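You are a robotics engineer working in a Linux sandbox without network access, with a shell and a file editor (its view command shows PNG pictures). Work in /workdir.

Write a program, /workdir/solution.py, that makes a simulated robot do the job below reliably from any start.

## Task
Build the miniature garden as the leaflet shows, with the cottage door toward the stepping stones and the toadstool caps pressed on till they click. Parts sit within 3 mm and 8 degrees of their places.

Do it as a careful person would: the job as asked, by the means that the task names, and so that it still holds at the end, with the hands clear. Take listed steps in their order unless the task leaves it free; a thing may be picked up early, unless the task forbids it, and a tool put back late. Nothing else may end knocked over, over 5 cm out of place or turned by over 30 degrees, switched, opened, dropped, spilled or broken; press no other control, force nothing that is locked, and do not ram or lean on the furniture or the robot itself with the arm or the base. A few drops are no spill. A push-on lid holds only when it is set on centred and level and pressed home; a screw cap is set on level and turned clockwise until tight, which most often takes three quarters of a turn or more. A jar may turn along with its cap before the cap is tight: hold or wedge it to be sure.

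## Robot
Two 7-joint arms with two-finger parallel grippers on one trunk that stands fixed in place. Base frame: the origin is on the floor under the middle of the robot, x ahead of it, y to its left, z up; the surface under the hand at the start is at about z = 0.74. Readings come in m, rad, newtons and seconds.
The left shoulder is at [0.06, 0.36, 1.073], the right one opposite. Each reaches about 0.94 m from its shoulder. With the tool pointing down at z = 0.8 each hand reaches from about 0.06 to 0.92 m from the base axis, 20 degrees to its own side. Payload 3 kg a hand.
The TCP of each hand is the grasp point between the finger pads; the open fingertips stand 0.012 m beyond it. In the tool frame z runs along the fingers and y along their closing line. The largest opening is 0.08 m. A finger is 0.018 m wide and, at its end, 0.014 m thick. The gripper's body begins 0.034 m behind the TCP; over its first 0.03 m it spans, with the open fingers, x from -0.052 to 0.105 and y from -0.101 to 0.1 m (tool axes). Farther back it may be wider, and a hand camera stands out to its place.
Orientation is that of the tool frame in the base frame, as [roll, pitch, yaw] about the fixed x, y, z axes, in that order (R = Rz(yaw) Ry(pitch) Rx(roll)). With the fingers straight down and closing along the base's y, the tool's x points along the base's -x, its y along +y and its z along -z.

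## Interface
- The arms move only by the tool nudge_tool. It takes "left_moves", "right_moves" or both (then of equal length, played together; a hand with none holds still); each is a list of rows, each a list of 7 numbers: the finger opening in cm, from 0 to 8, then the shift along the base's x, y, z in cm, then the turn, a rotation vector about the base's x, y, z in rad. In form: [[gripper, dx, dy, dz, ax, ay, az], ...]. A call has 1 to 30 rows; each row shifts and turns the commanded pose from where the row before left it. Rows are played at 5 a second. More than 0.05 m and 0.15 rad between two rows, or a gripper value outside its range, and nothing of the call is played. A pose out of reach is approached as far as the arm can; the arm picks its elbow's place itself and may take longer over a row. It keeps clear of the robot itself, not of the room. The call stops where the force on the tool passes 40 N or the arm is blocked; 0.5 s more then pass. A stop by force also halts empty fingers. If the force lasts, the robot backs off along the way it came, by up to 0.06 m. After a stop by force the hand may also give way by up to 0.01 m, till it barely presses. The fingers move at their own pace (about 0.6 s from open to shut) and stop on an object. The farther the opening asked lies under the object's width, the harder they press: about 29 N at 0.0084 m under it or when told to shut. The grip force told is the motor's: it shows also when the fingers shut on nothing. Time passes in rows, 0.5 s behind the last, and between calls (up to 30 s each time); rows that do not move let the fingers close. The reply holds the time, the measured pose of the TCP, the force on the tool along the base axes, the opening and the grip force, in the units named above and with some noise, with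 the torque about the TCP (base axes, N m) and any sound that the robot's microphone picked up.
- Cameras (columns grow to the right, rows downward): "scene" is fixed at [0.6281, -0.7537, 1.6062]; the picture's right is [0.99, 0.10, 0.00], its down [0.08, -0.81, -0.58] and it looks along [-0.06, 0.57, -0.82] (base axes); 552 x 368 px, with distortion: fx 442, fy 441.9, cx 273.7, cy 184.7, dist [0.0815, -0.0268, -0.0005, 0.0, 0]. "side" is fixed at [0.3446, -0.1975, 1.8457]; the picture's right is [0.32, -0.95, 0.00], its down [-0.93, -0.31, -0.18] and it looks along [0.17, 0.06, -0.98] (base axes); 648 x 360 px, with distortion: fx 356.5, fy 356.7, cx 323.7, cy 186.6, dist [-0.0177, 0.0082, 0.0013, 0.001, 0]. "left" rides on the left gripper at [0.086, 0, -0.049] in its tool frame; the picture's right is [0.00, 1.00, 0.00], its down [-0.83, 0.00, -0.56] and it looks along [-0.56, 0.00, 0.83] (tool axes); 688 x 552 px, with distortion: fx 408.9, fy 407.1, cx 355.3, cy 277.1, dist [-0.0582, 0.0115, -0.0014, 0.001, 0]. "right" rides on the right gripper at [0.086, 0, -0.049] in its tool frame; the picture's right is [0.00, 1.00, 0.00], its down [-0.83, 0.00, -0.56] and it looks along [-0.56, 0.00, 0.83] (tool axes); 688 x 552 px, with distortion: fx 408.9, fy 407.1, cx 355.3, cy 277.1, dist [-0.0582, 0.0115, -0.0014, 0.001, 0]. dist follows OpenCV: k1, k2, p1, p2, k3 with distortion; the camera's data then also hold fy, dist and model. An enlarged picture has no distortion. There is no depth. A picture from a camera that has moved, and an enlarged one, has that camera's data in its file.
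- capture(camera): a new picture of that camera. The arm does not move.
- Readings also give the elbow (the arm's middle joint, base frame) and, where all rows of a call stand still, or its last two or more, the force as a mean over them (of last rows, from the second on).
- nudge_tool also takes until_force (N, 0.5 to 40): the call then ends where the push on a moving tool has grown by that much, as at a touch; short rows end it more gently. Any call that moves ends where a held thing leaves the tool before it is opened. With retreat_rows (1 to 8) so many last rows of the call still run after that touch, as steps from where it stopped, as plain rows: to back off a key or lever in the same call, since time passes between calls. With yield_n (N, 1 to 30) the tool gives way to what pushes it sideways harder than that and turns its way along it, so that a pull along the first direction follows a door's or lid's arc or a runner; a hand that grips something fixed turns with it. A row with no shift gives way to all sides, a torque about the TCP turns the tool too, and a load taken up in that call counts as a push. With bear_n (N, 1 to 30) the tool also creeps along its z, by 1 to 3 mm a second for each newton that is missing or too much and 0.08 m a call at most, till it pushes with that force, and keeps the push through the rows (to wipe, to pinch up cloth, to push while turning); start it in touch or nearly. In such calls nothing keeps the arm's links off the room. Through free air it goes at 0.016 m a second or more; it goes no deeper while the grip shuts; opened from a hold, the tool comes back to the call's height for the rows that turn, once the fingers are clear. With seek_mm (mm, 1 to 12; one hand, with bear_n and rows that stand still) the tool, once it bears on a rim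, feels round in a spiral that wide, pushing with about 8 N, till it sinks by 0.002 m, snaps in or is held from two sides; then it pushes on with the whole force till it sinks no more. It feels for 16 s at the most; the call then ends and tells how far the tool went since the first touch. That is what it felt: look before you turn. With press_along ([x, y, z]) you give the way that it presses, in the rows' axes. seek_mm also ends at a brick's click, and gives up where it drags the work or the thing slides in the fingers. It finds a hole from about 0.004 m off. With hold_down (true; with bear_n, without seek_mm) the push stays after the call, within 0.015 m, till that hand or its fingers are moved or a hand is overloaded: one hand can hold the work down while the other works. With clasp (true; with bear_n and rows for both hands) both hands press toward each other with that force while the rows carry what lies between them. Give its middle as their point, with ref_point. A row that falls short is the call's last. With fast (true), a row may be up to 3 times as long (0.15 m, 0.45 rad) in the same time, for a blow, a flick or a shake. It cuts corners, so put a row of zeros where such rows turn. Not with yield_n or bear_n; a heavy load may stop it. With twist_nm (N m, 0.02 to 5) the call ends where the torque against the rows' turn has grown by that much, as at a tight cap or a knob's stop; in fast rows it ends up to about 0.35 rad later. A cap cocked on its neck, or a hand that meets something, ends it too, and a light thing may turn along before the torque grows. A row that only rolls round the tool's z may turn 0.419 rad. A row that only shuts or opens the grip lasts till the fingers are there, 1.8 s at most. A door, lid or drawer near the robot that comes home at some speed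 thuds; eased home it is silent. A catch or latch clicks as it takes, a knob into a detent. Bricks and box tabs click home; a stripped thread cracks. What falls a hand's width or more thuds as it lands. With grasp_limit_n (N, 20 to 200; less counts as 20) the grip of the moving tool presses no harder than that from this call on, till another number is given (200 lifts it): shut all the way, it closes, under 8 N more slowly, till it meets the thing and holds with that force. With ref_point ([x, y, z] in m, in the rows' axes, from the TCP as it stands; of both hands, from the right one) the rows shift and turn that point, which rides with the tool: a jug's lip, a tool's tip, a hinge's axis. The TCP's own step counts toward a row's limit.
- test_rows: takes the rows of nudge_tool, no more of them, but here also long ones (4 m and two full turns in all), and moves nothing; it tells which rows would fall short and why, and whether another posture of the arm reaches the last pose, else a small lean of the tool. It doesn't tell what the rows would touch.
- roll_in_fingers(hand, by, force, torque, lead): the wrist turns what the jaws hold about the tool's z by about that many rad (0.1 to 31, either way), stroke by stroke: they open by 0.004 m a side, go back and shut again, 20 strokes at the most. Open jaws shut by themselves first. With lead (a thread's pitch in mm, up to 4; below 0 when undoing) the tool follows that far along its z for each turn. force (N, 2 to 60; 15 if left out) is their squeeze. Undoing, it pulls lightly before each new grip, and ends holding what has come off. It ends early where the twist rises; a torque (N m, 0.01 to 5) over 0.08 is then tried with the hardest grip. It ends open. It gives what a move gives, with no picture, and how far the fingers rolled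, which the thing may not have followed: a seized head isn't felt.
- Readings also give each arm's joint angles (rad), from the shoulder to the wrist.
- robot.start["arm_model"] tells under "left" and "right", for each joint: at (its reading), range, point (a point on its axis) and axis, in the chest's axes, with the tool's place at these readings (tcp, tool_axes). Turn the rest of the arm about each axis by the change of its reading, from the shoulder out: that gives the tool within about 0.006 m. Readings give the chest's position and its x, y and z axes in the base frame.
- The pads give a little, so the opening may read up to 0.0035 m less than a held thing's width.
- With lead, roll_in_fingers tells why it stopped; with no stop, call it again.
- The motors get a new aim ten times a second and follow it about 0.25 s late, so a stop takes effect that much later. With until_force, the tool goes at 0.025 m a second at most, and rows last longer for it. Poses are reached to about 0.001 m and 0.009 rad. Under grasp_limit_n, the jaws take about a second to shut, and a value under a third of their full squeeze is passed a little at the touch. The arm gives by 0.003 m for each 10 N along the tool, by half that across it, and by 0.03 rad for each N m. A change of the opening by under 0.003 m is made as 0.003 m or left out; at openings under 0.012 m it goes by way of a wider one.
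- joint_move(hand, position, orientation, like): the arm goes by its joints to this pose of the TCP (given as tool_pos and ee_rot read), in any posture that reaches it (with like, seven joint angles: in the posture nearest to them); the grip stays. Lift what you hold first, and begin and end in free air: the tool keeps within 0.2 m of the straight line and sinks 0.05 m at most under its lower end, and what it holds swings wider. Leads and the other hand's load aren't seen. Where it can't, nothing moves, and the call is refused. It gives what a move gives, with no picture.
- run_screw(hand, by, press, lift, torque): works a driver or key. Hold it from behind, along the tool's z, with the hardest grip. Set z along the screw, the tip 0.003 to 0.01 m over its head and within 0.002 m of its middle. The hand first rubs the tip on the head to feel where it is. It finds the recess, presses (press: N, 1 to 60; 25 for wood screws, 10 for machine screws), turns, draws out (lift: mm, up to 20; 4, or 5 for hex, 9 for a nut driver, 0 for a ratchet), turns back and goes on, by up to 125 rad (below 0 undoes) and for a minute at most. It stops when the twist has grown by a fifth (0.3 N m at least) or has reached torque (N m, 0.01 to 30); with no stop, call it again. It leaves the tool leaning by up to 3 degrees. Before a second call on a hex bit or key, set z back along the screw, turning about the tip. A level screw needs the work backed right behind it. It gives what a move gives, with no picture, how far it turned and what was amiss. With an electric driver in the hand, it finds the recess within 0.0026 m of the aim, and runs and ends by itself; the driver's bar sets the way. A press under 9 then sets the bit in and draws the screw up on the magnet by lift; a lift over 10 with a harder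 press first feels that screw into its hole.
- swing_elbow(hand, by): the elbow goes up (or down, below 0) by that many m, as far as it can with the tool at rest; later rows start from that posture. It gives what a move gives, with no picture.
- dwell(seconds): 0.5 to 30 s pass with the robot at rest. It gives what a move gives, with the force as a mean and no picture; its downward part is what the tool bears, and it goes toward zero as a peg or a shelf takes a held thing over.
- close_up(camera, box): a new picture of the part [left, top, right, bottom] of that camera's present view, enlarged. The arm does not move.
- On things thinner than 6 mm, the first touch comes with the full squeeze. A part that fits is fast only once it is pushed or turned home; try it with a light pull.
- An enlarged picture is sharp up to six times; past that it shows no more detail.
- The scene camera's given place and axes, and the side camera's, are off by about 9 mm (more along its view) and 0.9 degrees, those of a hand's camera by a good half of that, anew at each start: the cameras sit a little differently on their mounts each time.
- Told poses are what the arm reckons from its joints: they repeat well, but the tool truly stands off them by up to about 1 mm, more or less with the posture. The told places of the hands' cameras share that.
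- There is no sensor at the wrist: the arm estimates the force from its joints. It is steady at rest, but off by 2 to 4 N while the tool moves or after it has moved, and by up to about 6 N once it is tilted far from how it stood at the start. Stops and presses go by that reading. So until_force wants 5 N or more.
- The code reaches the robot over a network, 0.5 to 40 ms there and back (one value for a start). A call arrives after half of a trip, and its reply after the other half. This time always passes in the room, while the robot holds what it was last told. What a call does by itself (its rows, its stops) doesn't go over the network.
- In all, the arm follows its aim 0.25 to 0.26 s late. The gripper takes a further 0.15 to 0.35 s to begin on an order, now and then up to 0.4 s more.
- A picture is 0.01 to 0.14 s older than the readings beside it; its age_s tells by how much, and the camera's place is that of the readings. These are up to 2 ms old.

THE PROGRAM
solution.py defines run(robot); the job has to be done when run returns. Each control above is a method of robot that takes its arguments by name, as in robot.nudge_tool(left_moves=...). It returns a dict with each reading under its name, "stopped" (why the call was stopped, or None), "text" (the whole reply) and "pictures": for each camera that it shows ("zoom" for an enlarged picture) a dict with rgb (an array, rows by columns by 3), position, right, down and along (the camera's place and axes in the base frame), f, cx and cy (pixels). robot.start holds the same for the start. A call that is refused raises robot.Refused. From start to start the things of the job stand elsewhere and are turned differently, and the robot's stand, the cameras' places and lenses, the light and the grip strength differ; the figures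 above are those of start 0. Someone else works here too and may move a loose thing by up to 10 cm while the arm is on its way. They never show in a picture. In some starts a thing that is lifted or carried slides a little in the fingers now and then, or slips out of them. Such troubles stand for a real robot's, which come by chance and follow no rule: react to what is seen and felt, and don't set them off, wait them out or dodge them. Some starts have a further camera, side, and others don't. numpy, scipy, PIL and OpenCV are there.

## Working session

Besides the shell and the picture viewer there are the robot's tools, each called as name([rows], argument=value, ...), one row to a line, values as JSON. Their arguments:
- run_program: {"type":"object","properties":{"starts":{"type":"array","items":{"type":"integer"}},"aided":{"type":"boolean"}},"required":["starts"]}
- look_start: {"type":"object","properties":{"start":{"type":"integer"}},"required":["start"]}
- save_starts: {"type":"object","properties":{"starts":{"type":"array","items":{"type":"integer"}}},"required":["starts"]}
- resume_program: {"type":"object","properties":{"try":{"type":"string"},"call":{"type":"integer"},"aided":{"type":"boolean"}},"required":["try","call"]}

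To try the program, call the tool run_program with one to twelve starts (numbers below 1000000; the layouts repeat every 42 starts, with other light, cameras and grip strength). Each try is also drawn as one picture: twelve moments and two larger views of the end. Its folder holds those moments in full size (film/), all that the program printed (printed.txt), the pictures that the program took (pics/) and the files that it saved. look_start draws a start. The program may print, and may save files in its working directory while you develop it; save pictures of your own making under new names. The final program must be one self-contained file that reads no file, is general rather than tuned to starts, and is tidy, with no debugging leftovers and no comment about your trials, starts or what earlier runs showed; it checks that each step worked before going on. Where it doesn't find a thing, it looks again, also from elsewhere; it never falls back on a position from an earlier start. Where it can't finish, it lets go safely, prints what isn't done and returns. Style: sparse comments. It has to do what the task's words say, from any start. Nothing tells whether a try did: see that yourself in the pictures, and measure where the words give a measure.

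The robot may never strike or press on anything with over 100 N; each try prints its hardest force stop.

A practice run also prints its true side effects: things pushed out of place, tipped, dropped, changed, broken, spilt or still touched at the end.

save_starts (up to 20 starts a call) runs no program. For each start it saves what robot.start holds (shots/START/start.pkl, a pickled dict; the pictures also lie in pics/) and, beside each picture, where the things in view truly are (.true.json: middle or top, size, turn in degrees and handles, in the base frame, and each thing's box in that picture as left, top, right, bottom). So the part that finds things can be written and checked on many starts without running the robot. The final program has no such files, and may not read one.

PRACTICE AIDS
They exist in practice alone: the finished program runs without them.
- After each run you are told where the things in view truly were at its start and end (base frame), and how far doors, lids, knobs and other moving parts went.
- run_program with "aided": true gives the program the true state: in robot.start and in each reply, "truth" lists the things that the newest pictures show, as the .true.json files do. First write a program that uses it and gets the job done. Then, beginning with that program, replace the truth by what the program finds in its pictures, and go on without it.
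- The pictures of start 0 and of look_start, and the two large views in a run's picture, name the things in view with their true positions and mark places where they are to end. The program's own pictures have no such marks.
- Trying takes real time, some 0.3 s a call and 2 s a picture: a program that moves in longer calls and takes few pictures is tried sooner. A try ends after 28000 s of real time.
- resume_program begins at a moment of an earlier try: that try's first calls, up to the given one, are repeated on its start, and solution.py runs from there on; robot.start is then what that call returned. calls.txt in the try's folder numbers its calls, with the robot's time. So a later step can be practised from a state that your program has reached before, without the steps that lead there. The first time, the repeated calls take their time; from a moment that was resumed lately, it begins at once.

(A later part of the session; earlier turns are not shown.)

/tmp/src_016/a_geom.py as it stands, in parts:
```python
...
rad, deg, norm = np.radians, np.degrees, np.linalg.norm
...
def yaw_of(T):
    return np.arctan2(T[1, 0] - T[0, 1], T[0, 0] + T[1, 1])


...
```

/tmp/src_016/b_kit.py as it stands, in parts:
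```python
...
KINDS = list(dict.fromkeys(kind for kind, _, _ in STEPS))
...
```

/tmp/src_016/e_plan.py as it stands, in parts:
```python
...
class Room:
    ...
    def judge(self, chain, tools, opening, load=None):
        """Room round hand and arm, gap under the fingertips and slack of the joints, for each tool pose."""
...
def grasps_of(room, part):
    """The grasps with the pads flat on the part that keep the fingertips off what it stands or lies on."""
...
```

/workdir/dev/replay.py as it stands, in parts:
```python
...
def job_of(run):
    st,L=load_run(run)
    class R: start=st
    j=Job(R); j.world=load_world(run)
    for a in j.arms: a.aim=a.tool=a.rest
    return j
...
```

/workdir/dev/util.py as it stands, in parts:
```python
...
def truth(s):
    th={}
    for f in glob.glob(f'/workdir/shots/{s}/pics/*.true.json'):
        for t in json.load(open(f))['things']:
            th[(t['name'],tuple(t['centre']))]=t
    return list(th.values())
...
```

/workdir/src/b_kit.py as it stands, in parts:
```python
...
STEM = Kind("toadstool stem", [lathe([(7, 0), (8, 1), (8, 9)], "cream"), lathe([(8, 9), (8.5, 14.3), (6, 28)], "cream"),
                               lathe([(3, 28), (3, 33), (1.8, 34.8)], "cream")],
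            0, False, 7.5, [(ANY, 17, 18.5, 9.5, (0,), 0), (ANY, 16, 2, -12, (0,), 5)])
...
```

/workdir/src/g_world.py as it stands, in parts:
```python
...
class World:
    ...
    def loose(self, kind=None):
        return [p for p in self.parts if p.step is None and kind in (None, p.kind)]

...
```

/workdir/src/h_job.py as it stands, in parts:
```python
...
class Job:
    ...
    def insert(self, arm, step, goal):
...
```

```bash
cd /workdir; cat src/c_view.py; cat src/f_find.py
```

```text
# ---------------------------------------------------------------- pictures

class View:
    """A picture without distortion, with the pose of its camera."""

    def __init__(self, picture, mount=np.eye(4), offset=0):
        self.rgb, self.f = np.ascontiguousarray(picture["rgb"]), float(picture["f"])
        self.centre = np.array([picture["cx"], picture["cy"]], float)
        self.size = np.array(self.rgb.shape[1::-1])
        self.valid = np.ones(self.rgb.shape[:2], bool)
        if picture.get("dist") is not None:
            lens = [np.array([[self.f, 0, self.centre[0]], [0, fy, self.centre[1]], [0, 0, 1]])
                    for fy in (picture.get("fy", self.f), self.f)]
            u, v = cv2.initUndistortRectifyMap(lens[0], np.array(picture["dist"], float), None, lens[1],
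                                               tuple(map(int, self.size)), cv2.CV_32FC1)
            self.rgb = cv2.remap(self.rgb, u, v, cv2.INTER_CUBIC, borderMode=cv2.BORDER_REPLICATE)
            self.valid = (u > 0) & (v > 0) & (u < self.size[0] - 1) & (v < self.size[1] - 1)
        axes = np.array([picture["right"], picture["down"], picture["along"]], float).T
        self.told = pose(np.array(picture["position"]) * 1000 + offset, Rotation.from_matrix(axes).as_matrix())
        self.T = self.told @ mount
        self.blockers = []

    @property
    def eye(self):
        return self.T[:3, 3]

    def project(self, points):
        p = carry(inv(self.T), points)
        return p[..., :2] / np.maximum(p[..., 2:], 1.0) * self.f + self.centre

    def rays(self, pixels):
        p = (np.asarray(pixels, float) - self.centre) / self.f
        return unit(np.concatenate([p, np.ones_like(p[..., :1])], -1) @ self.T[:3, :3].T)

    def on_level(self, pixels, z):
        d = self.rays(pixels)
        return self.eye + d * (z - self.eye[2]) / np.minimum(d[..., 2:], -1e-3)

    def inside(self, pixels, margin=2):
        return ((pixels > margin) & (pixels < self.size - 1 - margin)).all(-1)

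    def sample(self, image, pixels, border=cv2.BORDER_REPLICATE):
        q = pixels.astype(np.float32)
        return cv2.remap(image, q[..., 0], q[..., 1], cv2.INTER_LINEAR, borderMode=border)

    def pixels(self):
        return np.stack(np.meshgrid(*map(np.arange, self.size)), -1)

    def covered(self, things, grow):
        """A mask of the pixels that show the things, grown by so many pixels."""
        rays = self.rays(self.pixels()[1::3, 1::3])
        mask = np.zeros(rays.shape[:2], np.uint8)
        for shape, T in things:
            depth = shape.cast(carry(inv(T), self.eye), rays.reshape(-1, 3) @ T[:3, :3])[0]
            mask |= np.isfinite(depth).reshape(mask.shape)
        mask = cv2.resize(mask, tuple(map(int, self.size)), interpolation=cv2.INTER_NEAREST)
        return cv2.dilate(mask, np.ones((2 * grow + 1,) * 2)) > 0

    def unhidden(self, points, others=()):
        rays, far = unit(points - self.eye), norm(points - self.eye, axis=1)
        seen = np.ones(len(points), bool)
        for shape, T in [*self.blockers, *others]:
            seen &= shape.cast(carry(inv(T), self.eye), rays @ T[:3, :3])[0] > far - 0.5
        return seen


def along_edges(a, b, spacing):
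    """Evenly spread points on the segments a-b: their segments and fractions."""
    length = norm(b - a, axis=1)
    total = np.cumsum(length)
    at = np.arange(spacing / 2, total[-1], spacing)
    k = np.searchsorted(total, at)
    return k, 1 - (total[k] - at) / length[k]


def outline(shape, eye, spacing):
    """Points and tangents of the edges of a shape that show from the eye."""
    front = shape.sides[..., :3] @ eye + shape.sides[..., 3] > 0
    sharp = (shape.sides[:, 0, :3] * shape.sides[:, 1, :3]).sum(1) < 0.75
    ends = shape.ends[(front[:, 0] != front[:, 1]) | (front.all(1) & sharp)]
    k, part = along_edges(shape.points[ends[:, 0]], shape.points[ends[:, 1]], spacing)
    a, b = shape.points[ends[k, 0]], shape.points[ends[k, 1]]
    points, tangents = a + (b - a) * part[:, None], unit(b - a)
    across = np.cross(unit(points - eye), tangents)
    far = norm(points - eye, axis=1)
    (d0, s0, n0), (d1, s1, n1) = [shape.cast(eye, unit(points + e * unit(across) - eye)) for e in (0.1, -0.1)]
    d0, d1 = np.minimum(d0 - far, 1e3), np.minimum(d1 - far, 1e3)
    differ = (shape.materials[s0] != shape.materials[s1]) | ((n0 * n1).sum(1) < 0.75) | (abs(d0 - d1) > 5)
    keep = differ & (abs(np.minimum(d0, d1)) < 5) & (norm(across, axis=1) > 0.3)
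    return points[keep], tangents[keep], None


def lawn_edges(filled=()):
    """The edges of the lawn, running with the grass on their left, as a function like outline."""
    def rectangle(x, y, a, b):
        return np.array([(-a, -b, 0), (-a, b, 0), (a, b, 0), (a, -b, 0)]) / 2 + (x, y, LAWN)

    loops = [rectangle(0, 0, 260, 170)[::-1]]
    loops += [ring(8.5, LAWN)[::-1] + (*hole, 0) for hole in HOLES if hole not in filled]
    loops += [rectangle(*slot) for slot in SLOTS if slot[:2] not in filled]
    a, b = np.vstack(loops), np.vstack([np.roll(loop, -1, 0) for loop in loops])
    k, part = along_edges(a, b, 2.0)
    points, tangents = a[k] + (b - a)[k] * part[:, None], unit(b - a)[k]
    return lambda eye: (points, tangents, np.array([-0.2, -1, 0]))


class Edges:
    """How strongly a picture changes across the edges of a model, at a range of offsets from them."""
    STEPS = 20

    def __init__(self, view, T, edges, reach, others=()):
        local, tangents, colour = edges(carry(inv(T), view.eye))
        points, tangents = carry(T, local), tangents @ T[:3, :3].T
        pixels = view.project(points)
        way = unit(view.project(points + 0.1 * tangents) - pixels)
        self.scale = view.f / np.median(carry(inv(view.T), points)[:, 2])
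        self.step = max(reach * self.scale / self.STEPS, 0.35)
        self.offsets = np.arange(-self.STEPS, self.STEPS + 1) * self.step
        keep = view.inside(pixels, 3) & view.unhidden(points, others)
        self.view, self.local, self.pixels, way = view, local[keep], pixels[keep], way[keep]
        self.normals = np.c_[-way[:, 1], way[:, 0]]
        self.strength, self.grain = np.zeros((len(way), len(self.offsets))), 1.0
        if not keep.any():
            return
        image = cv2.GaussianBlur(view.rgb.astype(np.float32), (0, 0), max(0.6, 0.7 * self.step))
        grid = self.pixels[:, None] + self.offsets[:, None] * self.normals[:, None]
        slide = max(1.0, 0.3 * self.scale) * way[:, None]
        profile = sum(view.sample(image, grid + s * slide) for s in (-1, 0, 1)) / 3
        change = np.gradient(profile, axis=1) * max(1.0, 1.0 / self.step)
        change *= 120 / (40 + profile.mean((1, 2), keepdims=True))
        self.strength = norm(change, axis=2) if colour is None else np.maximum(change @ colour, 0)
        self.grain = max(np.percentile(norm(change, axis=2), 30), 1.0)

    def trust(self, strength):
        return 1 - 1 / (1 + (strength / (3 * self.grain)) ** 2)

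    def matches(self, reach):
        """For each point the offset of the best edge within reach, and its weight."""
        s, reach = self.strength, max(reach * self.scale, 1.5)
        peak = np.zeros_like(s)
        peak[:, 1:-1] = s[:, 1:-1] * ((s[:, 1:-1] >= s[:, :-2]) & (s[:, 1:-1] > s[:, 2:]))
        k = (np.sqrt(peak) * np.exp(-(self.offsets / reach) ** 2) * (abs(self.offsets) <= reach)).argmax(1)
        rows, k = np.arange(len(s)), np.clip(k, 1, s.shape[1] - 2)
        a, b, c = s[rows, k - 1], s[rows, k], s[rows, k + 1]
        offset = self.offsets[k] + self.step * np.clip(0.5 * (a - c) / np.minimum(a - 2 * b + c, -1e-6), -0.5, 0.5)
        weight = self.trust(peak[rows, k]) * (abs(offset) <= reach)
        return offset, weight

    def jacobian(self, T, about):
        """Pixels across each edge per unit of twist of the model."""
        points = carry(T, self.local)
        p = carry(inv(self.view.T), points)
        g = np.c_[self.normals, -(self.normals * p[:, :2]).sum(1) / p[:, 2]] * self.view.f / p[:, 2:]
        g = g @ self.view.T[:3, :3].T
        return np.c_[g, np.cross(points - about, g)]


def robust_step(J, miss, weight, soft, stiffness, strain):
    """The least-squares step that pays little heed to outliers, held back by springs that are already strained."""
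    step = np.zeros(J.shape[1])
    for _ in range(5):
        w = weight / soft ** 2 / (1 + ((miss - J @ step) / soft) ** 2) / 8
        step = np.linalg.solve(J.T @ (J * w[:, None]) + np.diag(stiffness), J.T @ (w * miss) - stiffness * strain)
    return step


def fit(views, edges, T, about, radius, spread, axes=np.eye(3), others=()):
    """Refines a pose on the edges in the views; returns it with the share of the edges that were found.

    spread: how far off it may be, along and about the given axes through the point about.
    """
    if not views:
        return T, 0
    basis = np.kron(np.eye(2), axes) * spread
    size = np.multiply(spread, [1, 1, 1, radius, radius, radius])

    def scan(u, span):
        now, grid = twisted(T, basis @ u, about), np.zeros((11 ** 3, 6))
        grid[:, np.argsort(-size)[:3]] = list(itertools.product(np.linspace(-span, span, 11), repeat=3))
        score, count = np.zeros(len(grid)), 1
        for view in views:
            found = Edges(view, now, edges, 1.4 * span * size.max(), others)
            some = np.arange(0, len(found.local), len(found.local) // 250 + 1)
            at = np.rint(grid @ (found.jacobian(now, about)[some] @ basis).T / found.step).astype(int) + Edges.STEPS
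            wide = maximum_filter1d(found.trust(found.strength[some]), 3)
            wide[:, [0, -1]] = 0
            score, count = score + wide[np.arange(len(some)), np.clip(at, 0, 2 * Edges.STEPS)].sum(1), count + len(some)
        return u + grid[np.argsort(0.005 * ((grid + u) ** 2).sum(1) - score / count)]

    def polish(u):
        for reach in (1.2, 0.8, 0.5):
            now = twisted(T, basis @ u, about)
            found = [Edges(view, now, edges, reach * 1.2, others) for view in views]
            miss, weight = np.hstack([f.matches(reach) for f in found])
            scale = np.concatenate([np.full(len(f.local), f.scale) for f in found])
            J = np.vstack([f.jacobian(now, about) for f in found]) @ basis
            step = robust_step(J, miss, weight, np.maximum(0.4, scale * reach / 4), np.ones(6), u)
            u = u + step
        near = abs(miss - J @ step) < np.maximum(0.9, 0.3 * scale)
        return (weight * near).sum() / (len(miss) + 5) - 0.004 * u @ u, (np.sqrt(weight) * near).sum() / (len(miss) + 5), u

    guesses, ranked = [np.zeros(6)], scan(np.zeros(6), 2.5)
    for _ in range(2):
        guesses.append(scan(ranked[0], 0.8)[0] if size.max() > 1.5 else ranked[0])
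        ranked = ranked[norm(ranked - ranked[0], axis=1) > 1.6]
    _, share, u = max(map(polish, guesses), key=lambda result: result[0])
    return twisted(T, basis @ u, about), share


def calibrate(views, seen, base, mount):
    """Finds how a hand's camera sits on its mount, together with the base's pose, from views of the empty base.

    seen: where the base appears to be in each view.
    """
    edges, moved = lawn_edges(), np.zeros(10)
    stiffness = 1 / np.array([50, 50, 10, 1, 5, 5, 12, 0.012, 0.012, 0.012]) ** 2
    found = [Edges(view, T, edges, 2.4, [(SHRUBS, T)]) for view, T in zip(views, seen)]
    for reach, soft in ((2, 10), (2, 3), (2, 1.5), (2, 1), (1.2, 0.6), (0.8, 0.4), (0.8, 0.4)):
        if soft <= 1:
            found = [Edges(view, base, edges, 1.2 * reach, [(SHRUBS, base)]) for view in views]
        rows = []
        for view, f in zip(views, found):
            miss, weight = f.matches(reach)
            miss += ((f.pixels - view.project(carry(base, f.local))) * f.normals).sum(1)
            camera = -f.jacobian(base, view.eye) @ np.kron(np.eye(2), view.T[:3, :3])
            rows.append(np.c_[f.jacobian(base, base[:3, 3])[:, [0, 1, 2, 5]], camera, miss, weight])
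        rows = np.vstack(rows)
        step = robust_step(rows[:, :10], rows[:, 10], rows[:, 11], soft, stiffness, moved)
        moved += step
        base = twisted(base, np.r_[step[:3], 0, 0, step[3]], base[:3, 3])
        mount = mount @ pose(step[4:7], turn(step[7:]))
        for view in views:
            view.T = view.told @ mount
    return base, mount, np.average(abs(rows[:, 10] - rows[:, :10] @ step) < 0.8, weights=rows[:, 11] + 0.1)


# ---------------------------------------------------------------- finding things

# Log colours as red over green, blue over green and brightness; for each material its mean and spread against the mat.
HUES = np.array([[1, 0, 0.4], [-1, -1, 0.4], [0, 1, 0.2]], np.float32)
COLOURS = {"bark": ((0.3, -0.2, -0.65), (0.15, 0.2, 0.8)), "black": ((-0.2, 0.22, -1.0), (0.25, 0.25, 0.7)),
           "blue": ((-0.6, 0.45, -0.6), (0.6, 0.35, 0.9)), "cream": ((-0.13, 0.0, 0.2), (0.14, 0.28, 1.0)),
           "darkfir": ((-0.9, -0.36, -0.65), (0.3, 0.22, 0.6)), "door": ((-0.8, 0.9, -0.6), (0.45, 0.35, 0.8)),
           "fir": ((-0.92, -0.57, -0.45), (0.27, 0.24, 0.7)), "grass": ((-0.4, -0.55, -0.55), (0.17, 0.35, 0.8)),
           "grey": ((-0.1, 0.08, -0.6), (0.12, 0.16, 0.9)), "plank": ((0.19, -0.38, 0.05), (0.14, 0.2, 0.6)),
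           "rail": ((0.24, -0.27, -0.2), (0.17, 0.25, 0.7)), "red": ((1.1, 0.19, -0.15), (0.65, 0.2, 0.8)),
           "stone": ((-0.17, 0.18, 0.3), (0.09, 0.13, 0.6)), "tile": ((0.64, -0.3, -0.15), (0.28, 0.2, 0.6)),
           "lawn": ((-0.4, -0.82, -0.2), (0.17, 0.45, 1.2)),
           "white": ((-0.19, 0.15, 0.4), (0.12, 0.2, 0.6)), "yellow": ((-0.03, -0.8, 0.1), (0.22, 0.55, 0.7))}


class Ground:
    """A map of the table, in square cells."""
    CELL = 3.0
    XY = np.stack(np.meshgrid(np.arange(180, 1200, CELL), np.arange(-800, 880, CELL), indexing="ij"), -1)

    @classmethod
    def level(cls, z):
        return np.dstack([cls.XY, np.full(cls.XY.shape[:2], z)])

    @classmethod
    def holds(cls, mask, points):
        i, j = np.moveaxis(np.clip((points[..., :2] - cls.XY[0, 0]) / cls.CELL, 0, np.subtract(mask.shape, 1)).astype(int), -1, 0)
        return mask[i, j]

    @staticmethod
    def shifts(reach, step):
        side = np.arange(-reach, reach + 0.1, step)
        return np.array(list(itertools.product(side, side, [0])))

    @classmethod
    def mean(cls, views, images, known, z, doubt):
        """The mean of what the views show at this height; cells that few of them see tend to zero."""
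        sums = sum(view.sample(np.dstack([image * mask, mask]).astype(np.float32), view.project(cls.level(z)),
                               cv2.BORDER_CONSTANT) for view, image, mask in zip(views, images, known))
        return sums[..., 0] / (sums[..., 1] + doubt)

    @classmethod
    def locate(cls, chart, pattern, reach, yaws, z):
        """The pose at which a pattern, given as a function of x and y, best fits the chart, and how well."""
        side = np.arange(-round(reach / cls.CELL), round(reach / cls.CELL) + 1) * cls.CELL
        square, best = np.stack(np.meshgrid(side, side, indexing="ij"), -1), (-np.inf, None)
        for yaw in yaws:
            kernel = pattern(*np.moveaxis(square @ turn(UP * yaw)[:2, :2], -1, 0)).astype(np.float32)
            score = cv2.filter2D(chart, -1, kernel / abs(kernel).sum(), borderType=cv2.BORDER_CONSTANT)
            if score.max() > best[0]:
                best = score.max(), pose((*cls.XY.reshape(-1, 2)[score.argmax()], z), yaw=yaw)
        return best[::-1]


def lawn_pattern(x, y):
    gaps = [(abs(x - u) < a / 2) & (abs(y - v) < b / 2) for u, v, a, b in SLOTS]
    gaps += [np.hypot(x - u, y - v) < 8 for u, v in HOLES + STONES]
    out = np.maximum(abs(x) - 130, abs(y) - 85)
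    return np.where(np.any(gaps, 0), -3, np.where(out < 0, 1, -1.5 * (out < 22)))


def find_base(view, table, near=None):
    """The base's rough pose in one view, or None."""
    green = np.where(np.log(cv2.GaussianBlur(view.rgb.astype(np.float32), (0, 0), 1.5) + 8) @ (-0.5, 1.35, -0.85) > 0.45, 1, -1)
    chart = Ground.mean([view], [green], [view.valid & ~view.covered(view.blockers, 5)], table + LAWN, 0.01)
    yaws = np.arange(0, 360, 5) if near is None else deg(yaw_of(near)) + np.arange(-4, 5, 2)
    T, score = Ground.locate(chart, lawn_pattern, 185, rad(yaws), table)
    note("lawn", T[:3, 3], deg(yaw_of(T)), score)
    return T if score > (0.6 if near is None else 0.3) else None


def spot_base(view, table, near):
    """Where the base appears to be in the view of a camera that is not yet calibrated, or None."""
    rough = find_base(view, table, near)
    if rough is None or norm(rough[:3, 3] - near[:3, 3]) > 45:
        return None
    guesses = [shifted(rough, unit(rough[:3, 3] - view.eye) * depth) for depth in (0, -14, 14)]
    T, share = max((fit([view], lawn_edges(), T, T[:3, 3], 130, (3, 3, 4, 0.002, 0.002, 0.015)) for T in guesses),
                   key=lambda result: result[1])
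    return T if share > 0.5 else None


def log_colour(view):
    return np.log(cv2.GaussianBlur(view.rgb.astype(np.float32), (0, 0), 0.7) + 8) @ HUES


class Survey:
    """A view from high above, with each pixel's colour taken relative to the table mat round it."""

    def __init__(self, view, table, usable=None):
        self.view, size = view, tuple(map(int, view.size))
        self.known = view.valid & ~view.covered(view.blockers, 6) & (True if usable is None else usable)
        colour = log_colour(view)
        x, y, _ = np.moveaxis(view.on_level(view.pixels(), table), -1, 0)
        mat = self.known & ((x > 280) & (x < 800) & (y > -600) & (y < 450) | (usable is not None)) & (colour[..., 0] > 0.05)
        self.tint = ground = np.median(colour[mat if mat.sum() > 3000 else view.valid], axis=0)
        for width, sigma in (((0.09, 0.12, 1.2), 10), ((0.05, 0.07, 0.35), 6), ((0.04, 0.06, 0.2), 4)):
            weight = (self.known & (norm((colour - ground) / width, axis=2) < 1)).astype(np.float32)
            sums = cv2.resize(np.dstack([colour * weight[..., None], weight]), None, None, 0.25, 0.25, cv2.INTER_AREA)
            sums = cv2.GaussianBlur(sums, (0, 0), sigma) + 0.01 * cv2.GaussianBlur(sums, (0, 0), 30) + 1e-5 * sums.mean((0, 1))
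            ground = cv2.resize(sums[..., :3] / (sums[..., 3:] + 1e-12), size).astype(np.float32)
        self.colour = colour - ground
        self.odd = np.clip(norm(self.colour / (0.065, 0.1, 0.9), axis=2) * 1.5 - 1, 0, 1).astype(np.float32)


def match(colour, mean, spread):
    return np.exp(-0.5 * (((colour - mean) / spread) ** 2).sum(-1))


def find_leaflets(surveys, table):
    """The poses of the garden's leaflet and of one to its left, by their white feet."""
    def pattern(length):
        def weights(x, y):
            along, ends = (y > 0) & (y < length), (abs(y) < 18) | (abs(y - 420) < 18) & (length == 420)
            return (abs(x) < 18) * along * np.sign(x) + (abs(x - 30) < 30) * ends * (2 * along - 1)
        return weights

    white = [s.odd * match(s.colour, (-0.2, 0.15, 0.7), (0.15, 0.25, 0.8)) > 0.4 for s in surveys]
    chart = Ground.mean([s.view for s in surveys], white, [s.known for s in surveys], table + 3, 0.3)
    x, y = np.moveaxis(Ground.XY, -1, 0)
    window, found = (x < 980) & (y < 400), []
    for length in (420, 150):
        T, score = Ground.locate(np.float32(chart * window), pattern(length), length + 25, rad(np.arange(-12, 13)), table)
        note("leaflet", T[:3, 3], deg(yaw_of(T)), score)
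        if score < 0.12:
            break
        found.append(T @ pose((0, 210, 0)))
        window = (abs(x - T[0, 3] - 10) < 100) & (y > T[1, 3] + 520)
    return found


def find_mat(surveys, table):
    """The cells within the outline of the mat."""
    chart = Ground.mean([s.view for s in surveys], [1 - s.odd for s in surveys], [s.known for s in surveys], table, 0.1)
    solid = cv2.morphologyEx((chart > 0.6).astype(np.uint8), cv2.MORPH_OPEN, np.ones((9, 9)))
    _, labels, stats, _ = cv2.connectedComponentsWithStats(solid)
    hull = cv2.convexHull(cv2.findNonZero((labels == 1 + stats[1:, cv2.CC_STAT_AREA].argmax()).astype(np.uint8)))
    return cv2.fillConvexPoly(np.zeros_like(solid), hull, 1) > 0


def find_clutter(surveys, table, allowed):
    """Clouds of points that fill whatever else stands on the table."""
    views, odd, known = zip(*((s.view, s.odd, s.known) for s in surveys))
    heights = table + np.arange(4, 125, 8)
    solid = np.array([(Ground.mean(views, odd, known, z, 0.3) > 0.73) & allowed for z in heights])
    labels = label(binary_opening(solid, np.ones((1, 3, 3))))[0]
    skins = (np.nonzero((labels == n) & ~binary_erosion(labels == n)) for n in np.setdiff1d(labels[0], [0]))
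    return [np.c_[Ground.XY[i, j], heights[k] + 4][(i + j) % 2 == 0] for k, i, j in skins]


def likeness(surveys, kind, T, shifts=np.zeros((1, 3))):
    """How well the views agree in outline and colour with a part at T, for each of its shifts: from 0 to 1."""
    shape, centre = kind.shape, carry(T, kind.shape.middle)
    means, spreads = np.array([COLOURS[m] for m in shape.materials], np.float32).transpose(1, 0, 2)
    agree, total = np.zeros(len(shifts)), 0.2
    for survey in surveys:
        view = survey.view
        outer = view.project(carry(T, shape.points))
        step = np.sqrt(np.ptp(outer, axis=0).prod() / 350)
        rim = 2 + 3 * step
        grid = np.stack(np.meshgrid(*map(np.arange, outer.min(0) - rim, outer.max(0) + rim, (step, step))), -1)
        solid = shape.cast(carry(inv(T), view.eye), view.rays(grid).reshape(-1, 3) @ T[:3, :3])[1]
        away = cv2.distanceTransform((solid < 0).reshape(grid.shape[:2]).astype(np.uint8), cv2.DIST_L2, 3).ravel() * step
        used = (solid >= 0) | (away < rim + step / 2) & (away > 2 + step / 2)
        at = grid.reshape(-1, 2)[used] + (view.project(centre + shifts) - view.project(centre))[:, None]
        u, v = np.moveaxis(np.clip(np.rint(at), 0, view.size - 1).astype(int), -1, 0)
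        known, odd, solid = survey.known[v, u] & view.inside(at), survey.odd[v, u], solid[used]
        inner = solid >= 0
        same = match(survey.colour[v[:, inner], u[:, inner]], means[solid[inner]], spreads[solid[inner]])
        agree = agree + ((known * odd)[:, inner] * (0.1 + 0.9 * np.minimum(1.5 * same, 1))).sum(1) / inner.sum()
        total = total + (known * np.where(inner, 1, odd)).sum(1) / inner.sum()
    return agree / total


def hue_share(views, kind, T, others):
    """The share of the visible surface of a part at T that has the hue of its material."""
    means, spreads = np.array([COLOURS[m] for m in kind.shape.materials]).transpose(1, 0, 2)[..., :2]
    right, count = 0, 5
    for view in views:
        outer = view.project(carry(T, kind.shape.points))
        pixels = np.stack(np.meshgrid(*np.linspace(outer.min(0), outer.max(0), 25).T), -1).reshape(-1, 2)
        rays = view.rays(pixels)
        depth, solid, _ = kind.shape.cast(carry(inv(T), view.eye), rays @ T[:3, :3])
        k = np.nonzero((solid >= 0) & view.inside(pixels))[0]
        k = k[view.unhidden(view.eye + rays[k] * depth[k, None], others)]
        hue = (log_colour(view)[tuple(pixels[k, ::-1].astype(int).T)] - view.tint)[:, :2]
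        right, count = right + (match(hue, means[solid[k]], spreads[solid[k]]) > 0.2).sum(), count + len(k)
    return right / count


def best_views(surveys, point, count):
    def badness(survey):
        pixel = survey.view.project(point)
        if not survey.view.inside(pixel, 5) or not survey.known[int(pixel[1]), int(pixel[0])]:
            return np.inf
        return norm(point - survey.view.eye) * (1 + norm(pixel / survey.view.size - 0.5))

    return [s for s in sorted(surveys, key=badness)[:count] if np.isfinite(badness(s))]


def spots(surveys, kind, z, allowed):
    """Places where the colours of a kind gather at this height, the likeliest first."""
    blur = 0.3 * kind.span / Ground.CELL
    colours = np.float32([COLOURS[m] for m in set(kind.shape.materials)])
    images = [s.odd * (0.2 + 0.8 * np.max([match(s.colour, *c) for c in colours], 0)) for s in surveys]
    chart = Ground.mean([s.view for s in surveys], images, [s.known for s in surveys], z, 0.5)
    chart = (cv2.GaussianBlur(chart, (0, 0), blur) - 0.7 * cv2.GaussianBlur(chart, (0, 0), 3 * blur)) * allowed
    for _ in range(40):
        if chart.max() < 0.04:
            break
        xy = Ground.XY.reshape(-1, 2)[chart.argmax()]
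        chart[norm(Ground.XY - xy, axis=2) < kind.span + 6] = 0
        yield xy


def examine(surveys, kind, rests, place):
    """The best pose of a kind near a place on a level floor, with a score from 0 to 2."""
    def search(seen, poses, reach, step):
        shifts = Ground.shifts(reach, step)
        scores = np.array([likeness(seen, kind, T, shifts) for T in poses])
        k, j = np.unravel_index(scores.argmax(), scores.shape)
        return scores.max(), shifted(poses[k], shifts[j])

    near = best_views(surveys, place + UP * 15, 4)
    if not near:
        return 0, None
    poses = [pose(place, yaw=yaw) @ T for T in rests
             for yaw in np.arange(0, 2 * np.pi if tilt_of(T) % np.pi > 0.1 else max(kind.period, 0.1), rad(15))]
    reach = 3 * round(kind.span / 9 + 1)
    score, T = search(near[:3], poses, reach, 3)
    moved = (carry(T, kind.shape.middle) - place) * (1, 1, 0)
    if score > 0.25 and norm(moved) > 0.7 * reach:
        score, T = search(near[:3], [shifted(P, moved) for P in poses], reach, 3)
    if score < 0.33:
        return score, T
    poses = [twisted(T, np.r_[0, 0, 0, UP * rad(yaw)], carry(T, kind.shape.middle)) for yaw in (0, -5, 5)]
    score, T = search(near, poses, 3, 1)
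    T, share = fit([s.view for s in near], kind.edges, T, carry(T, kind.shape.middle), kind.shape.radius, kind.play(T, 1))
    return score + share, T


def loosen(surveys, kind, T, rng):
    """The best pose near T of a part that may lean on something, with a score from 0 to 2."""
    near, results = best_views(surveys, carry(T, kind.shape.middle), 3), [(0, T)]
    shifts = np.array(list(itertools.product((-1, 0, 1), repeat=3)))
    for start in (T, pose(carry(T, kind.shape.middle) - kind.shape.middle, yaw=yaw_of(T))) if near else ():
        best, score = start, 0
        for size in np.geomspace(0.4, 0.04, 90):
            trial = twisted(best, np.r_[0, 0, 0, rng.normal(0, size, 3)], carry(best, kind.shape.middle))
            scores = likeness(near, kind, trial, shifts * 10 * size)
            if scores.max() > score:
                best, score = shifted(trial, shifts[scores.argmax()] * 10 * size), scores.max()
        for _ in range(2):
            best, share = fit([s.view for s in near], kind.edges, best, carry(best, kind.shape.middle), kind.shape.radius,
                              (0.8, 0.8, 0.8, 0.07, 0.07, 0.07))
        results.append((likeness(near, kind, best)[0] + share, best))
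    return max(results, key=lambda result: result[0])


def door_shows(survey, T, others):
    """Whether the cottage at T has its door where it should be, or None if that part of its wall cannot be seen."""
    view, points = survey.view, carry(T, list(itertools.product((-14, -10, -6), [-20.7], (17, 23, 29))))
    pixels = view.project(points)
    seen = view.inside(pixels) & view.unhidden(points, others) & (unit(points - view.eye) @ T[:3, 1] > 0.2)
    if seen.sum() < 5:
        return None
    u, v = pixels[seen].astype(int).T
    note("door colour", np.median(survey.colour[v, u], axis=0))
    return np.median(survey.colour[v, u] @ (-1, 1, 0)) > 0.8
```

```bash
cd /workdir; ls runs/020_start43 | head -20; grep -v refit runs/020_start43/notes.txt | grep -E "STEP|MISHAP|chosen|pinch|surveyed|sighting|stage" | head -70 | cut -c1-220; cat dev/t_plan.py; cat dev/rec.py
```

```text
calls.txt
dbg_040_refit.jpg
dbg_045_held.jpg
dbg_047_base.jpg
dbg_048_held.jpg
dbg_056_refit.jpg
dbg_060_refit.jpg
dbg_065_held.jpg
dbg_067_base.jpg
dbg_068_held.jpg
dbg_076_refit.jpg
dbg_078_refit.jpg
dbg_084_held.jpg
dbg_086_refit.jpg
dbg_088_held.jpg
dbg_096_refit.jpg
dbg_098_refit.jpg
dbg_103_held.jpg
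dbg_105_refit.jpg
dbg_107_held.jpg
38 sighting toadstool cap [ 646.41 -271.51  739.97] 5.0 0.0 1.51
38 sighting toadstool cap [ 466.09 -333.12  739.72] -0.0 0.0 1.48
38 sighting cottage roof [451.71  41.56 739.53] 99.54 0.0 1.66
38 sighting lower fir tier [727.97 224.47 739.31] 16.84 0.0 1.65
38 sighting fir top [628.24 180.81 739.14] 12.77 0.0 1.66
38 sighting footbridge [ 762.92 -392.62  739.7 ] 103.93 0.0 1.48
38 sighting fir trunk [708.9   -2.9  739.63] -5.0 0.0 1.7
38 sighting picket fence [ 677.94 -359.29  739.81] 116.07 0.0 1.49
38 sighting picket fence [ 583.05 -564.32  739.71] 21.59 0.0 1.55
38 sighting cottage [541.28  46.02 739.37] -26.71 0.0 1.65
38 sighting lamp post [637.48  89.33 739.48] 12.94 0.0 1.57
38 sighting toadstool stem [ 535.67 -366.27  739.45] 5.0 0.0 1.59
38 sighting toadstool stem [ 562.81 -572.14  739.88] -0.0 0.0 1.0
38 sighting toadstool stem [ 601.93 -555.32  739.97] -0.0 0.0 0.98
38 sighting toadstool stem [ 669.06 -339.73  740.02] 5.0 0.0 0.93
38 sighting toadstool stem [ 949.14 -371.03  740.08] -5.0 0.0 1.56
38 sighting chimney [ 667.13 -343.18  740.18] 20.09 0.0 0.76
38 sighting chimney [ 563.79 -569.01  739.83] 30.09 0.0 0.8
38 sighting chimney [372.95 122.35 739.12] 12.02 0.0 1.51
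38 surveyed 1010.0 [(array([ 775.26, -104.67,  739.85]), np.float64(-1.6879735490930894)), (array([815.5 , 761.32, 739.97]), np.float64(-0.17705488510268574))] 14 [1172, 4539, 256, 64, 346, 616, 195, 73, 832, 74, 131, 13
38 STEP 0 fir trunk
38 chosen 0.01 ('left', array([708.9 ,  -2.9 , 739.63]), (8, 41, 0, 0, 0))
56 STEP 1 cottage
58 chosen 0.08 ('left', array([541.59,  46.03, 739.25]), (40, 30, 0, 0, 90))
76 STEP 2 lower fir tier
76 chosen 0.03 ('left', array([727.97, 224.47, 739.31]), (52, 10.5, 0, 0, 0))
96 STEP 3 cottage roof
96 chosen 4.31 ('left', array([451.71,  41.56, 739.53]), (50, 11.5, 0, 0, 90))
115 STEP 4 fir top
115 chosen 0.42 ('left', array([628.24, 180.81, 739.14]), (38, 10.5, 0, 0, 0))
133 STEP 5 chimney
133 chosen 0.83 ('right', array([372.95, 122.35, 739.12]), (14, 28, 0, 0, 0))
154 STEP 6 lamp post
154 chosen 0.09 ('right', array([637.48,  89.33, 739.48]), (13, 46, 0, 0, 0))
172 STEP 7 footbridge
172 chosen 1.0 ('right', array([ 762.92, -392.62,  739.7 ]), (26, 21, -10, 0, 90))
192 STEP 8 picket fence
192 chosen 9.04 ('right', array([ 677.94, -359.29,  739.81]), (54, 25, 10, 0, 0))
212 STEP 9 picket fence
212 chosen 4.95 ('right', array([ 583.05, -564.32,  739.71]), (4, 19, 40, 19, 90))
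233 STEP 10 toadstool stem
233 chosen 4.87 ('right', array([ 535.67, -366.27,  739.45]), (17, 18.5, 0, 0, 0))
251 STEP 11 toadstool stem
251 chosen inf None
255 chosen inf None
255 pinch inf None
255 MISHAP the toadstool stem cannot be grasped
255 STEP 11 toadstool stem
255 chosen inf None
259 chosen inf None
259 pinch inf None
259 MISHAP the toadstool stem cannot be grasped
259 STEP 11 toadstool stem
259 chosen inf None
263 chosen inf None
263 pinch inf None
263 MISHAP the toadstool stem cannot be grasped
263 STEP 11 toadstool stem
263 chosen inf None
267 chosen inf None
267 pinch inf None
267 MISHAP the toadstool stem cannot be grasped
267 STEP 11 toadstool stem
267 chosen inf None
271 chosen inf None
271 pinch inf None
271 MISHAP the toadstool stem cannot be grasped
271 STEP 11 toadstool stem
271 chosen inf None
275 chosen inf None
from replay import *
def note(*w,**k):
    if w[0] in('pinch',): print('   ',*w)
def prep(run):
    j=job_of(run); s=int(run.split('start')[1]); w0=j.world
    w,_=cached(run); j.world=w; w.parts=true_parts(s); w.clutter=[c for c in w0.clutter if all(norm(c[:,:2]-p.middle()[:2],axis=1).mean()>p.kind.span+15 for p in w.parts)]
    return j,w
if __name__=='__main__':
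  for run in sys.argv[1:]:
    j,w=prep(run); out=[]; t0=time.time(); print(run,[len(c) for c in w.clutter],w.wall)
    for step,(kind,_,_) in enumerate(STEPS):
        t=time.time(); parts=w.loose(kind); how='D'
        plan=j.choose(parts,lambda arm,room,g,b:j.seating(arm,room,step,g.tool,g.release)[0])
        if plan is None:
            how='S'; plan=j.choose(parts[:1],lambda arm,room,g,b:j.staging(arm,room,kind,g.tool,g.release)[0])
        if plan is None:
            how='P'; plan=j.choose_pinch(parts[0])
        p=plan[1] if plan else parts[0]
        if how!='D' or abs(plan[2].family[2])>20 or time.time()-t>10: print('  ',step,kind.name,how if plan else 'NONE',p.T[:2,3].round(),plan and (plan[0].side,plan[2].family),round(time.time()-t,1))
        p.T=w.seat(step); p.step=step
    print('  total',round(time.time()-t0))
import pickle,glob,os,numpy as np,cv2
from PIL import Image
from util import montage,truth,start
class Lazy(dict):
    def __getitem__(s,k):
        if k=='rgb': return np.array(Image.open(dict.__getitem__(s,'path')).convert('RGB'))
        return dict.__getitem__(s,k)
def load_run(d):
    d=d if d.startswith('/') else '/workdir/runs/'+d
    st,L=pickle.load(open(d+'/log.pkl','rb'))
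    files=[f for f in sorted(glob.glob(d+'/pics/*.png'),key=lambda f:int(os.path.basename(f).split('_')[0])) if not os.path.basename(f).startswith('000')]
    k=0
    for n,a,r in L:
        for c in list(r['pictures']):
            assert files[k].endswith(c+'.png'),(files[k],c)
            r['pictures'][c]=Lazy(r['pictures'][c],path=files[k]); k+=1
    return st,L
def pic(L,n): return list(L[n-1][2]['pictures'].values())[0]
im=lambda p:np.array(Image.open(p if p.startswith('/') else '/workdir/runs/'+p).convert('RGB'))
def src(g,names='a b c d e f g'):
    for n in names.split():
        for f in sorted(glob.glob(f'/workdir/src/{n}_*.py')): exec(compile(open(f).read(),f,'exec'),g)
    g.setdefault('note',lambda *a,**k:None); np.set_printoptions(precision=2,suppress=True,linewidth=200)
```

```bash
cd /workdir/dev; cat > t_far.py <<'E'
from replay import *
def note(*w,**k):
    if w[0] in('pinch','chosen'): print('   ',*w)
j=job_of('020_start43'); w=j.world
for p in w.parts: print(p.kind.name,p.T[:3,3])
far=[p for p in w.loose(STEM) if p.T[0,3]>900][0]
print(w.wall,[ (T[:3,3],deg(yaw_of(T))) for T in w.leaflets])
for c in w.clutter:
    d=norm(c[:,:2]-far.T[:2,3],axis=1).min()
    print(len(c),c.min(0),c.max(0),round(d))
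room=w.room(far); arm=j.arms[0]
gs=grasps_of(room,far); tools=np.array([far.T@g.tool for g in gs])
free,gap,slack=room.judge(arm.chain,tools,[g.opening for g in gs])
print(len(gs),(slack>0).sum(),((slack>0)&(free>2)).sum(),slack.max())
for k in np.argsort(-slack)[:15]: print(gs[k].family,tools[k][:3,2],slack[k],free[k],gap[k])
E
python3 t_far.py; ls ../runs/020_start43/pics | tail -8
```

```text
toadstool cap [ 646.41 -271.51  739.97]
toadstool cap [ 466.09 -333.12  739.72]
cottage roof [451.71  41.56 739.53]
lower fir tier [727.97 224.47 739.31]
fir top [628.24 180.81 739.14]
footbridge [ 762.92 -392.62  739.7 ]
fir trunk [708.9   -2.9  739.63]
picket fence [ 677.94 -359.29  739.81]
picket fence [ 583.05 -564.32  739.71]
cottage [541.28  46.02 739.37]
lamp post [637.48  89.33 739.48]
toadstool stem [ 535.67 -366.27  739.45]
toadstool stem [ 949.14 -371.03  740.08]
chimney [372.95 122.35 739.12]
1010.0 [(array([ 775.26, -104.67,  739.85]), np.float64(-1.6879735490930894)), (array([815.5 , 761.32, 739.97]), np.float64(-0.17705488510268574))]
1172 [513. 469. 748.] [567. 598. 868.] 930
4539 [522. 574. 748.] [702. 793. 868.] 983
256 [525. 388. 748.] [564. 442. 804.] 858
64 [549. 331. 748.] [570. 358. 772.] 802
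346 [597. 406. 748.] [642. 475. 812.] 842
616 [600. 499. 748.] [645. 595. 860.] 932
195 [618. 331. 748.] [654. 373. 812.] 765
73 [675. 427. 748.] [702. 454. 772.] 838
832 [669. 484. 748.] [729. 592. 868.] 892
74 [696. 373. 748.] [723. 397. 772.] 779
131 [729. 424. 748.] [774. 448. 820.] 815
137 [744. 475. 748.] [789. 505. 812.] 866
225 [759. 334. 748.] [807. 376. 812.] 722
504 7 0 0.046856852188450926
(17, 18.5, 40, 0, 0) [ 0.64 -0.06 -0.77] 0.046856852188450926 0.0 9.581284091500606
(17, 18.5, -40, 0, 0) [ 0.64 -0.06 -0.77] 0.04347910891749995 -12.838046531601549 9.581284091500606
(17, 18.5, 40, 0, 0) [ 0.64  0.06 -0.77] 0.04071152336320116 0.0 9.581284216737458
(17, 18.5, -40, 0, 0) [ 0.64  0.06 -0.77] 0.03711696603449377 -12.838045142604642 9.581284216737458
(17, 18.5, -50, 0, 0) [ 0.74  0.2  -0.64] 0.03413323945090596 -32.805651160587104 9.58128431191551
(17, 18.5, -50, 0, 0) [ 0.74 -0.2  -0.64] 0.03203292425387305 -32.80565502734862 9.581284007824706
(17, 18.5, 50, 0, 0) [ 0.74 -0.2  -0.64] 0.030854700837752047 0.0 9.581284007824706
(17, 18.5, 50, 0, 0) [ 0.69 -0.32 -0.64] -0.02964401050680565 -1.0 9.581284019735449
(17, 18.5, -50, 0, 0) [ 0.69 -0.32 -0.64] -0.03135188761207408 -1.0 9.581284019735449
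(17, 18.5, 40, 0, 0) [ 0.62 -0.17 -0.77] -0.050662276405879725 -1.0 9.58128402157513
(17, 18.5, -50, 0, 0) [ 0.69  0.32 -0.64] -0.05484750419167328 -1.0 9.58128451627681
(17, 18.5, -40, 0, 0) [ 0.62 -0.17 -0.77] -0.05756871888483217 -1.0 9.58128402157513
(17, 18.5, -60, 0, 0) [ 0.78  0.37 -0.5 ] -0.0982231193156553 -1.0 9.581284418139035
(17, 18.5, -60, 0, 0) [ 0.78 -0.37 -0.5 ] -0.11222526520162851 -1.0 9.58128403017838
(17, 18.5, 60, 0, 0) [ 0.78 -0.37 -0.5 ] -0.11284092047064409 -1.0 9.58128403017838
351_zoom.json
351_zoom.png
353_zoom.json
353_zoom.png
355_zoom.json
355_zoom.png
359_scene.json
359_scene.png
```

View /workdir/runs/020_start43/film.png

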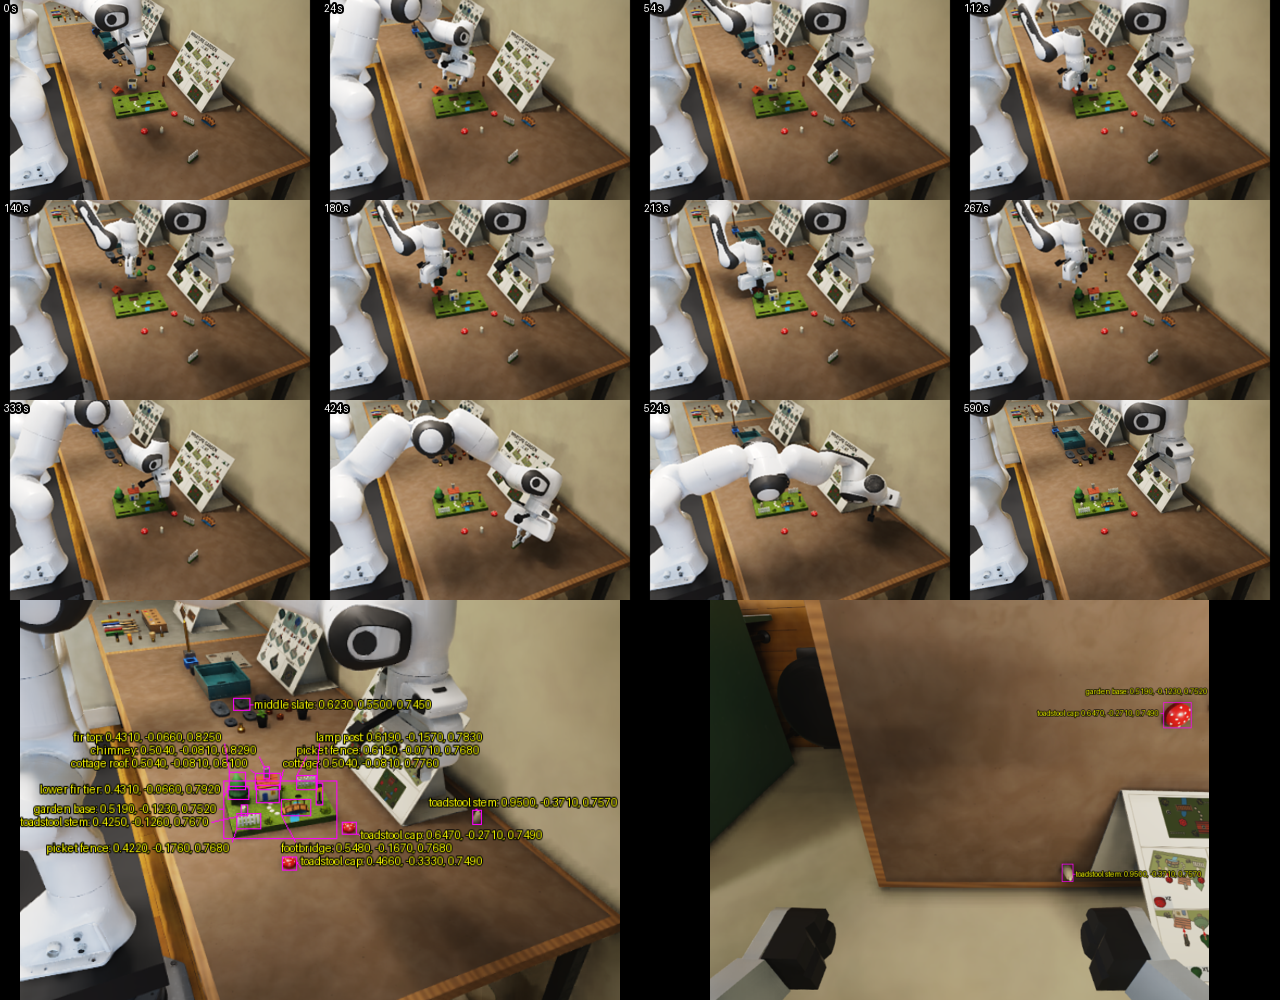

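```bash
cd /workdir/dev; ls ../shots; ls ../runs | grep -E "start(1|43)$"; cat > /tmp/t.py <<'E'
import sys; sys.path.insert(0,'/workdir/dev')
from replay import *
names={k.name for k in KINDS}
for s in range(20):
    try: T=truth(s)
    except Exception as e: print(s,e); continue
    lf=[t for t in T if 'leaflet' in t['name']]
    print(s,[(t['name'],np.round(t['centre'][:2],3).tolist(),t.get('yaw')) for t in lf][:1],[(t['name'],np.round(t['centre'][:2],3).tolist()) for t in T if t['name'] in names and (t['centre'][0]>0.79 or abs(t['centre'][1])>0.6 or t['centre'][0]<0.3)])
E
python3 /tmp/t.py
```

```text
0
1
10
11
12
13
14
15
16
17
18
19
2
3
4
5
6
7
8
9
010_start1
012_start1
013_start1
020_start43
0 [] [('picket fence', [0.909, -0.34]), ('lower fir tier', [0.819, 0.229])]
1 [] [('toadstool stem', [0.95, -0.371])]
2 [] []
3 [] [('fir trunk', [0.818, -0.078]), ('toadstool stem', [0.844, -0.501]), ('lamp post', [0.807, 0.142]), ('toadstool cap', [0.791, -0.526])]
4 [] [('picket fence', [0.798, -0.477])]
5 [] [('lamp post', [0.797, 0.165])]
6 [] [('picket fence', [0.817, -0.502]), ('toadstool cap', [0.905, -0.319])]
7 [] [('cottage', [0.938, 0.273]), ('picket fence', [0.802, -0.32]), ('toadstool stem', [0.928, -0.299]), ('toadstool stem', [0.829, -0.38])]
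8 [] []
9 [] [('lower fir tier', [0.792, 0.225]), ('toadstool cap', [0.861, -0.339])]
10 [] [('toadstool stem', [0.804, -0.244]), ('lamp post', [0.839, 0.2]), ('fir top', [0.823, -0.012])]
11 [] [('toadstool cap', [0.842, -0.428])]
12 [] [('cottage', [0.936, 0.355]), ('footbridge', [0.834, -0.277]), ('picket fence', [0.947, -0.318]), ('fir trunk', [0.835, 0.179]), ('lamp post', [0.824, 0.294])]
13 [] []
14 [] [('toadstool stem', [0.81, -0.274])]
15 [] [('footbridge', [0.871, -0.247]), ('cottage roof', [0.856, 0.348])]
16 [] [('lower fir tier', [0.806, 0.295]), ('toadstool cap', [0.81, -0.04])]
17 [] [('toadstool stem', [0.798, -0.284]), ('cottage roof', [0.837, 0.246])]
18 [] [('footbridge', [0.804, -0.159])]
19 [] [('picket fence', [0.895, -0.392]), ('fir trunk', [0.801, 0.15]), ('toadstool stem', [0.812, -0.165]), ('lamp post', [0.839, 0.118])]
```

```bash
cd /workdir/runs; for r in 010_start1 012_start1 013_start1; do echo $r; grep -E "STEP 1[01]|MISHAP|chosen|pinch|surveyed|stage" $r/notes.txt | tail -12 | cut -c1-230; grep -E "surveyed" $r/notes.txt | cut -c1-200; tail -3 $r/printed.txt; done; cd ../dev; cat > /tmp/t.py <<'E'
import sys; sys.path.insert(0,'/workdir/dev')
from replay import *
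for r in ('013_start1','020_start43'):
    j=job_of(r); print(j.arms[0].chain.shoulder, j.arms[0].chain.limits.tolist())
E
python3 /tmp/t.py
```

```text
010_start1
19 calibrated right [ 518.24 -122.54  739.38] -7.66 [ 3.63 -3.51 -2.18] [0.51 0.26 1.32] 0.97
38 calibrated left [ 517.62 -123.11  739.13] -7.77 [2.96 0.77 1.68] [-5.31  1.82 -4.54] 0.97
real time 98 cpu 5
012_start1
38 surveyed 1010.0 [(array([ 775.32, -103.45,  739.56]), np.float64(-1.7412356894134853)), (array([816.51, 759.61, 739.99]), np.float64(-0.12159454254279253))] 14 8552
38 chosen 0.01 ('left', array([708.8 ,  -1.94, 739.56]), (8, 0, 0, 0))
56 chosen 0.08 ('left', array([540.82,  46.75, 739.51]), (40, 0, 0, 90))
74 MISHAP the cottage has shifted in the hand
75 MISHAP there is no place to set the cottage down
76 MISHAP there is no place to set the cottage down
77 MISHAP there is no place to set the cottage down
78 MISHAP there is no place to set the cottage down
79 MISHAP there is no place to set the cottage down
80 MISHAP there is no place to set the cottage down
81 MISHAP there is no place to set the cottage down
38 surveyed 1010.0 [(array([ 775.32, -103.45,  739.56]), np.float64(-1.7412356894134853)), (array([816.51, 759.61, 739.99]), np.float64(-0.12159454254279253))] 14 8552
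Not done: cottage
VERDICT ['cottage [648. 287.   8.]', 'lower fir tier [415.  40.   0.]', 'cottage roof [133.  55.  73.]'] 13 [0.67 0.   0.  ]
real time 424 cpu 58
013_start1
246 MISHAP the toadstool stem cannot be grasped
246 chosen inf None
250 chosen inf None
250 pinch inf None
250 MISHAP the toadstool stem cannot be grasped
250 chosen inf None
254 chosen inf None
254 pinch 12.27 ('right', np.float64(12.818872446507157), np.float64(22.818872446507157), np.float64(4.654146106061141), array([ -31.49,  -23.86,   21.53, -101.48,  -76.89,   69.39]))
261 stage 0.97 [510.  40. 740.] 0.0
277 chosen 1.47 ('right', array([509.22,  38.89, 739.51]), (17, 18.5, -10, 0, 0))
295 chosen 0.35 ('right', array([ 465.89, -332.29,  739.46]), (32, 10.5, 0, 0, 0))
313 chosen 0.06 ('right', array([ 646.19, -270.79,  739.64]), (32, 10.5, 0, 0, 0))
38 surveyed 1010.0 [(array([ 775.29, -103.59,  739.74]), np.float64(-1.7476842772565293)), (array([816.32, 759.37, 740.03]), np.float64(-0.027304760863400477))] 14 [1165, 4853, 262, 59, 353, 618, 193,
The garden is built.
VERDICT ok 0 [1.38 1.   1.  ]
real time 1134 cpu 110
[  60.2 -360.1 1073. ] [[-2.86234, 2.86234], [-1.72788, 1.72788], [-2.86234, 2.86234], [0.10472, 3.03687], [-2.86234, 2.86234], [-0.57596, 3.12414], [-3.64774, 2.07694]]
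[  60. -360. 1073.] [[-2.86234, 2.86234], [-1.72788, 1.72788], [-2.86234, 2.86234], [0.10472, 3.03687], [-2.86234, 2.86234], [-0.57596, 3.12414], [-3.64774, 2.07694]]grep: 010_start1/notes.txt: No such file or directory
grep: 010_start1/notes.txt: No such file or directory
```

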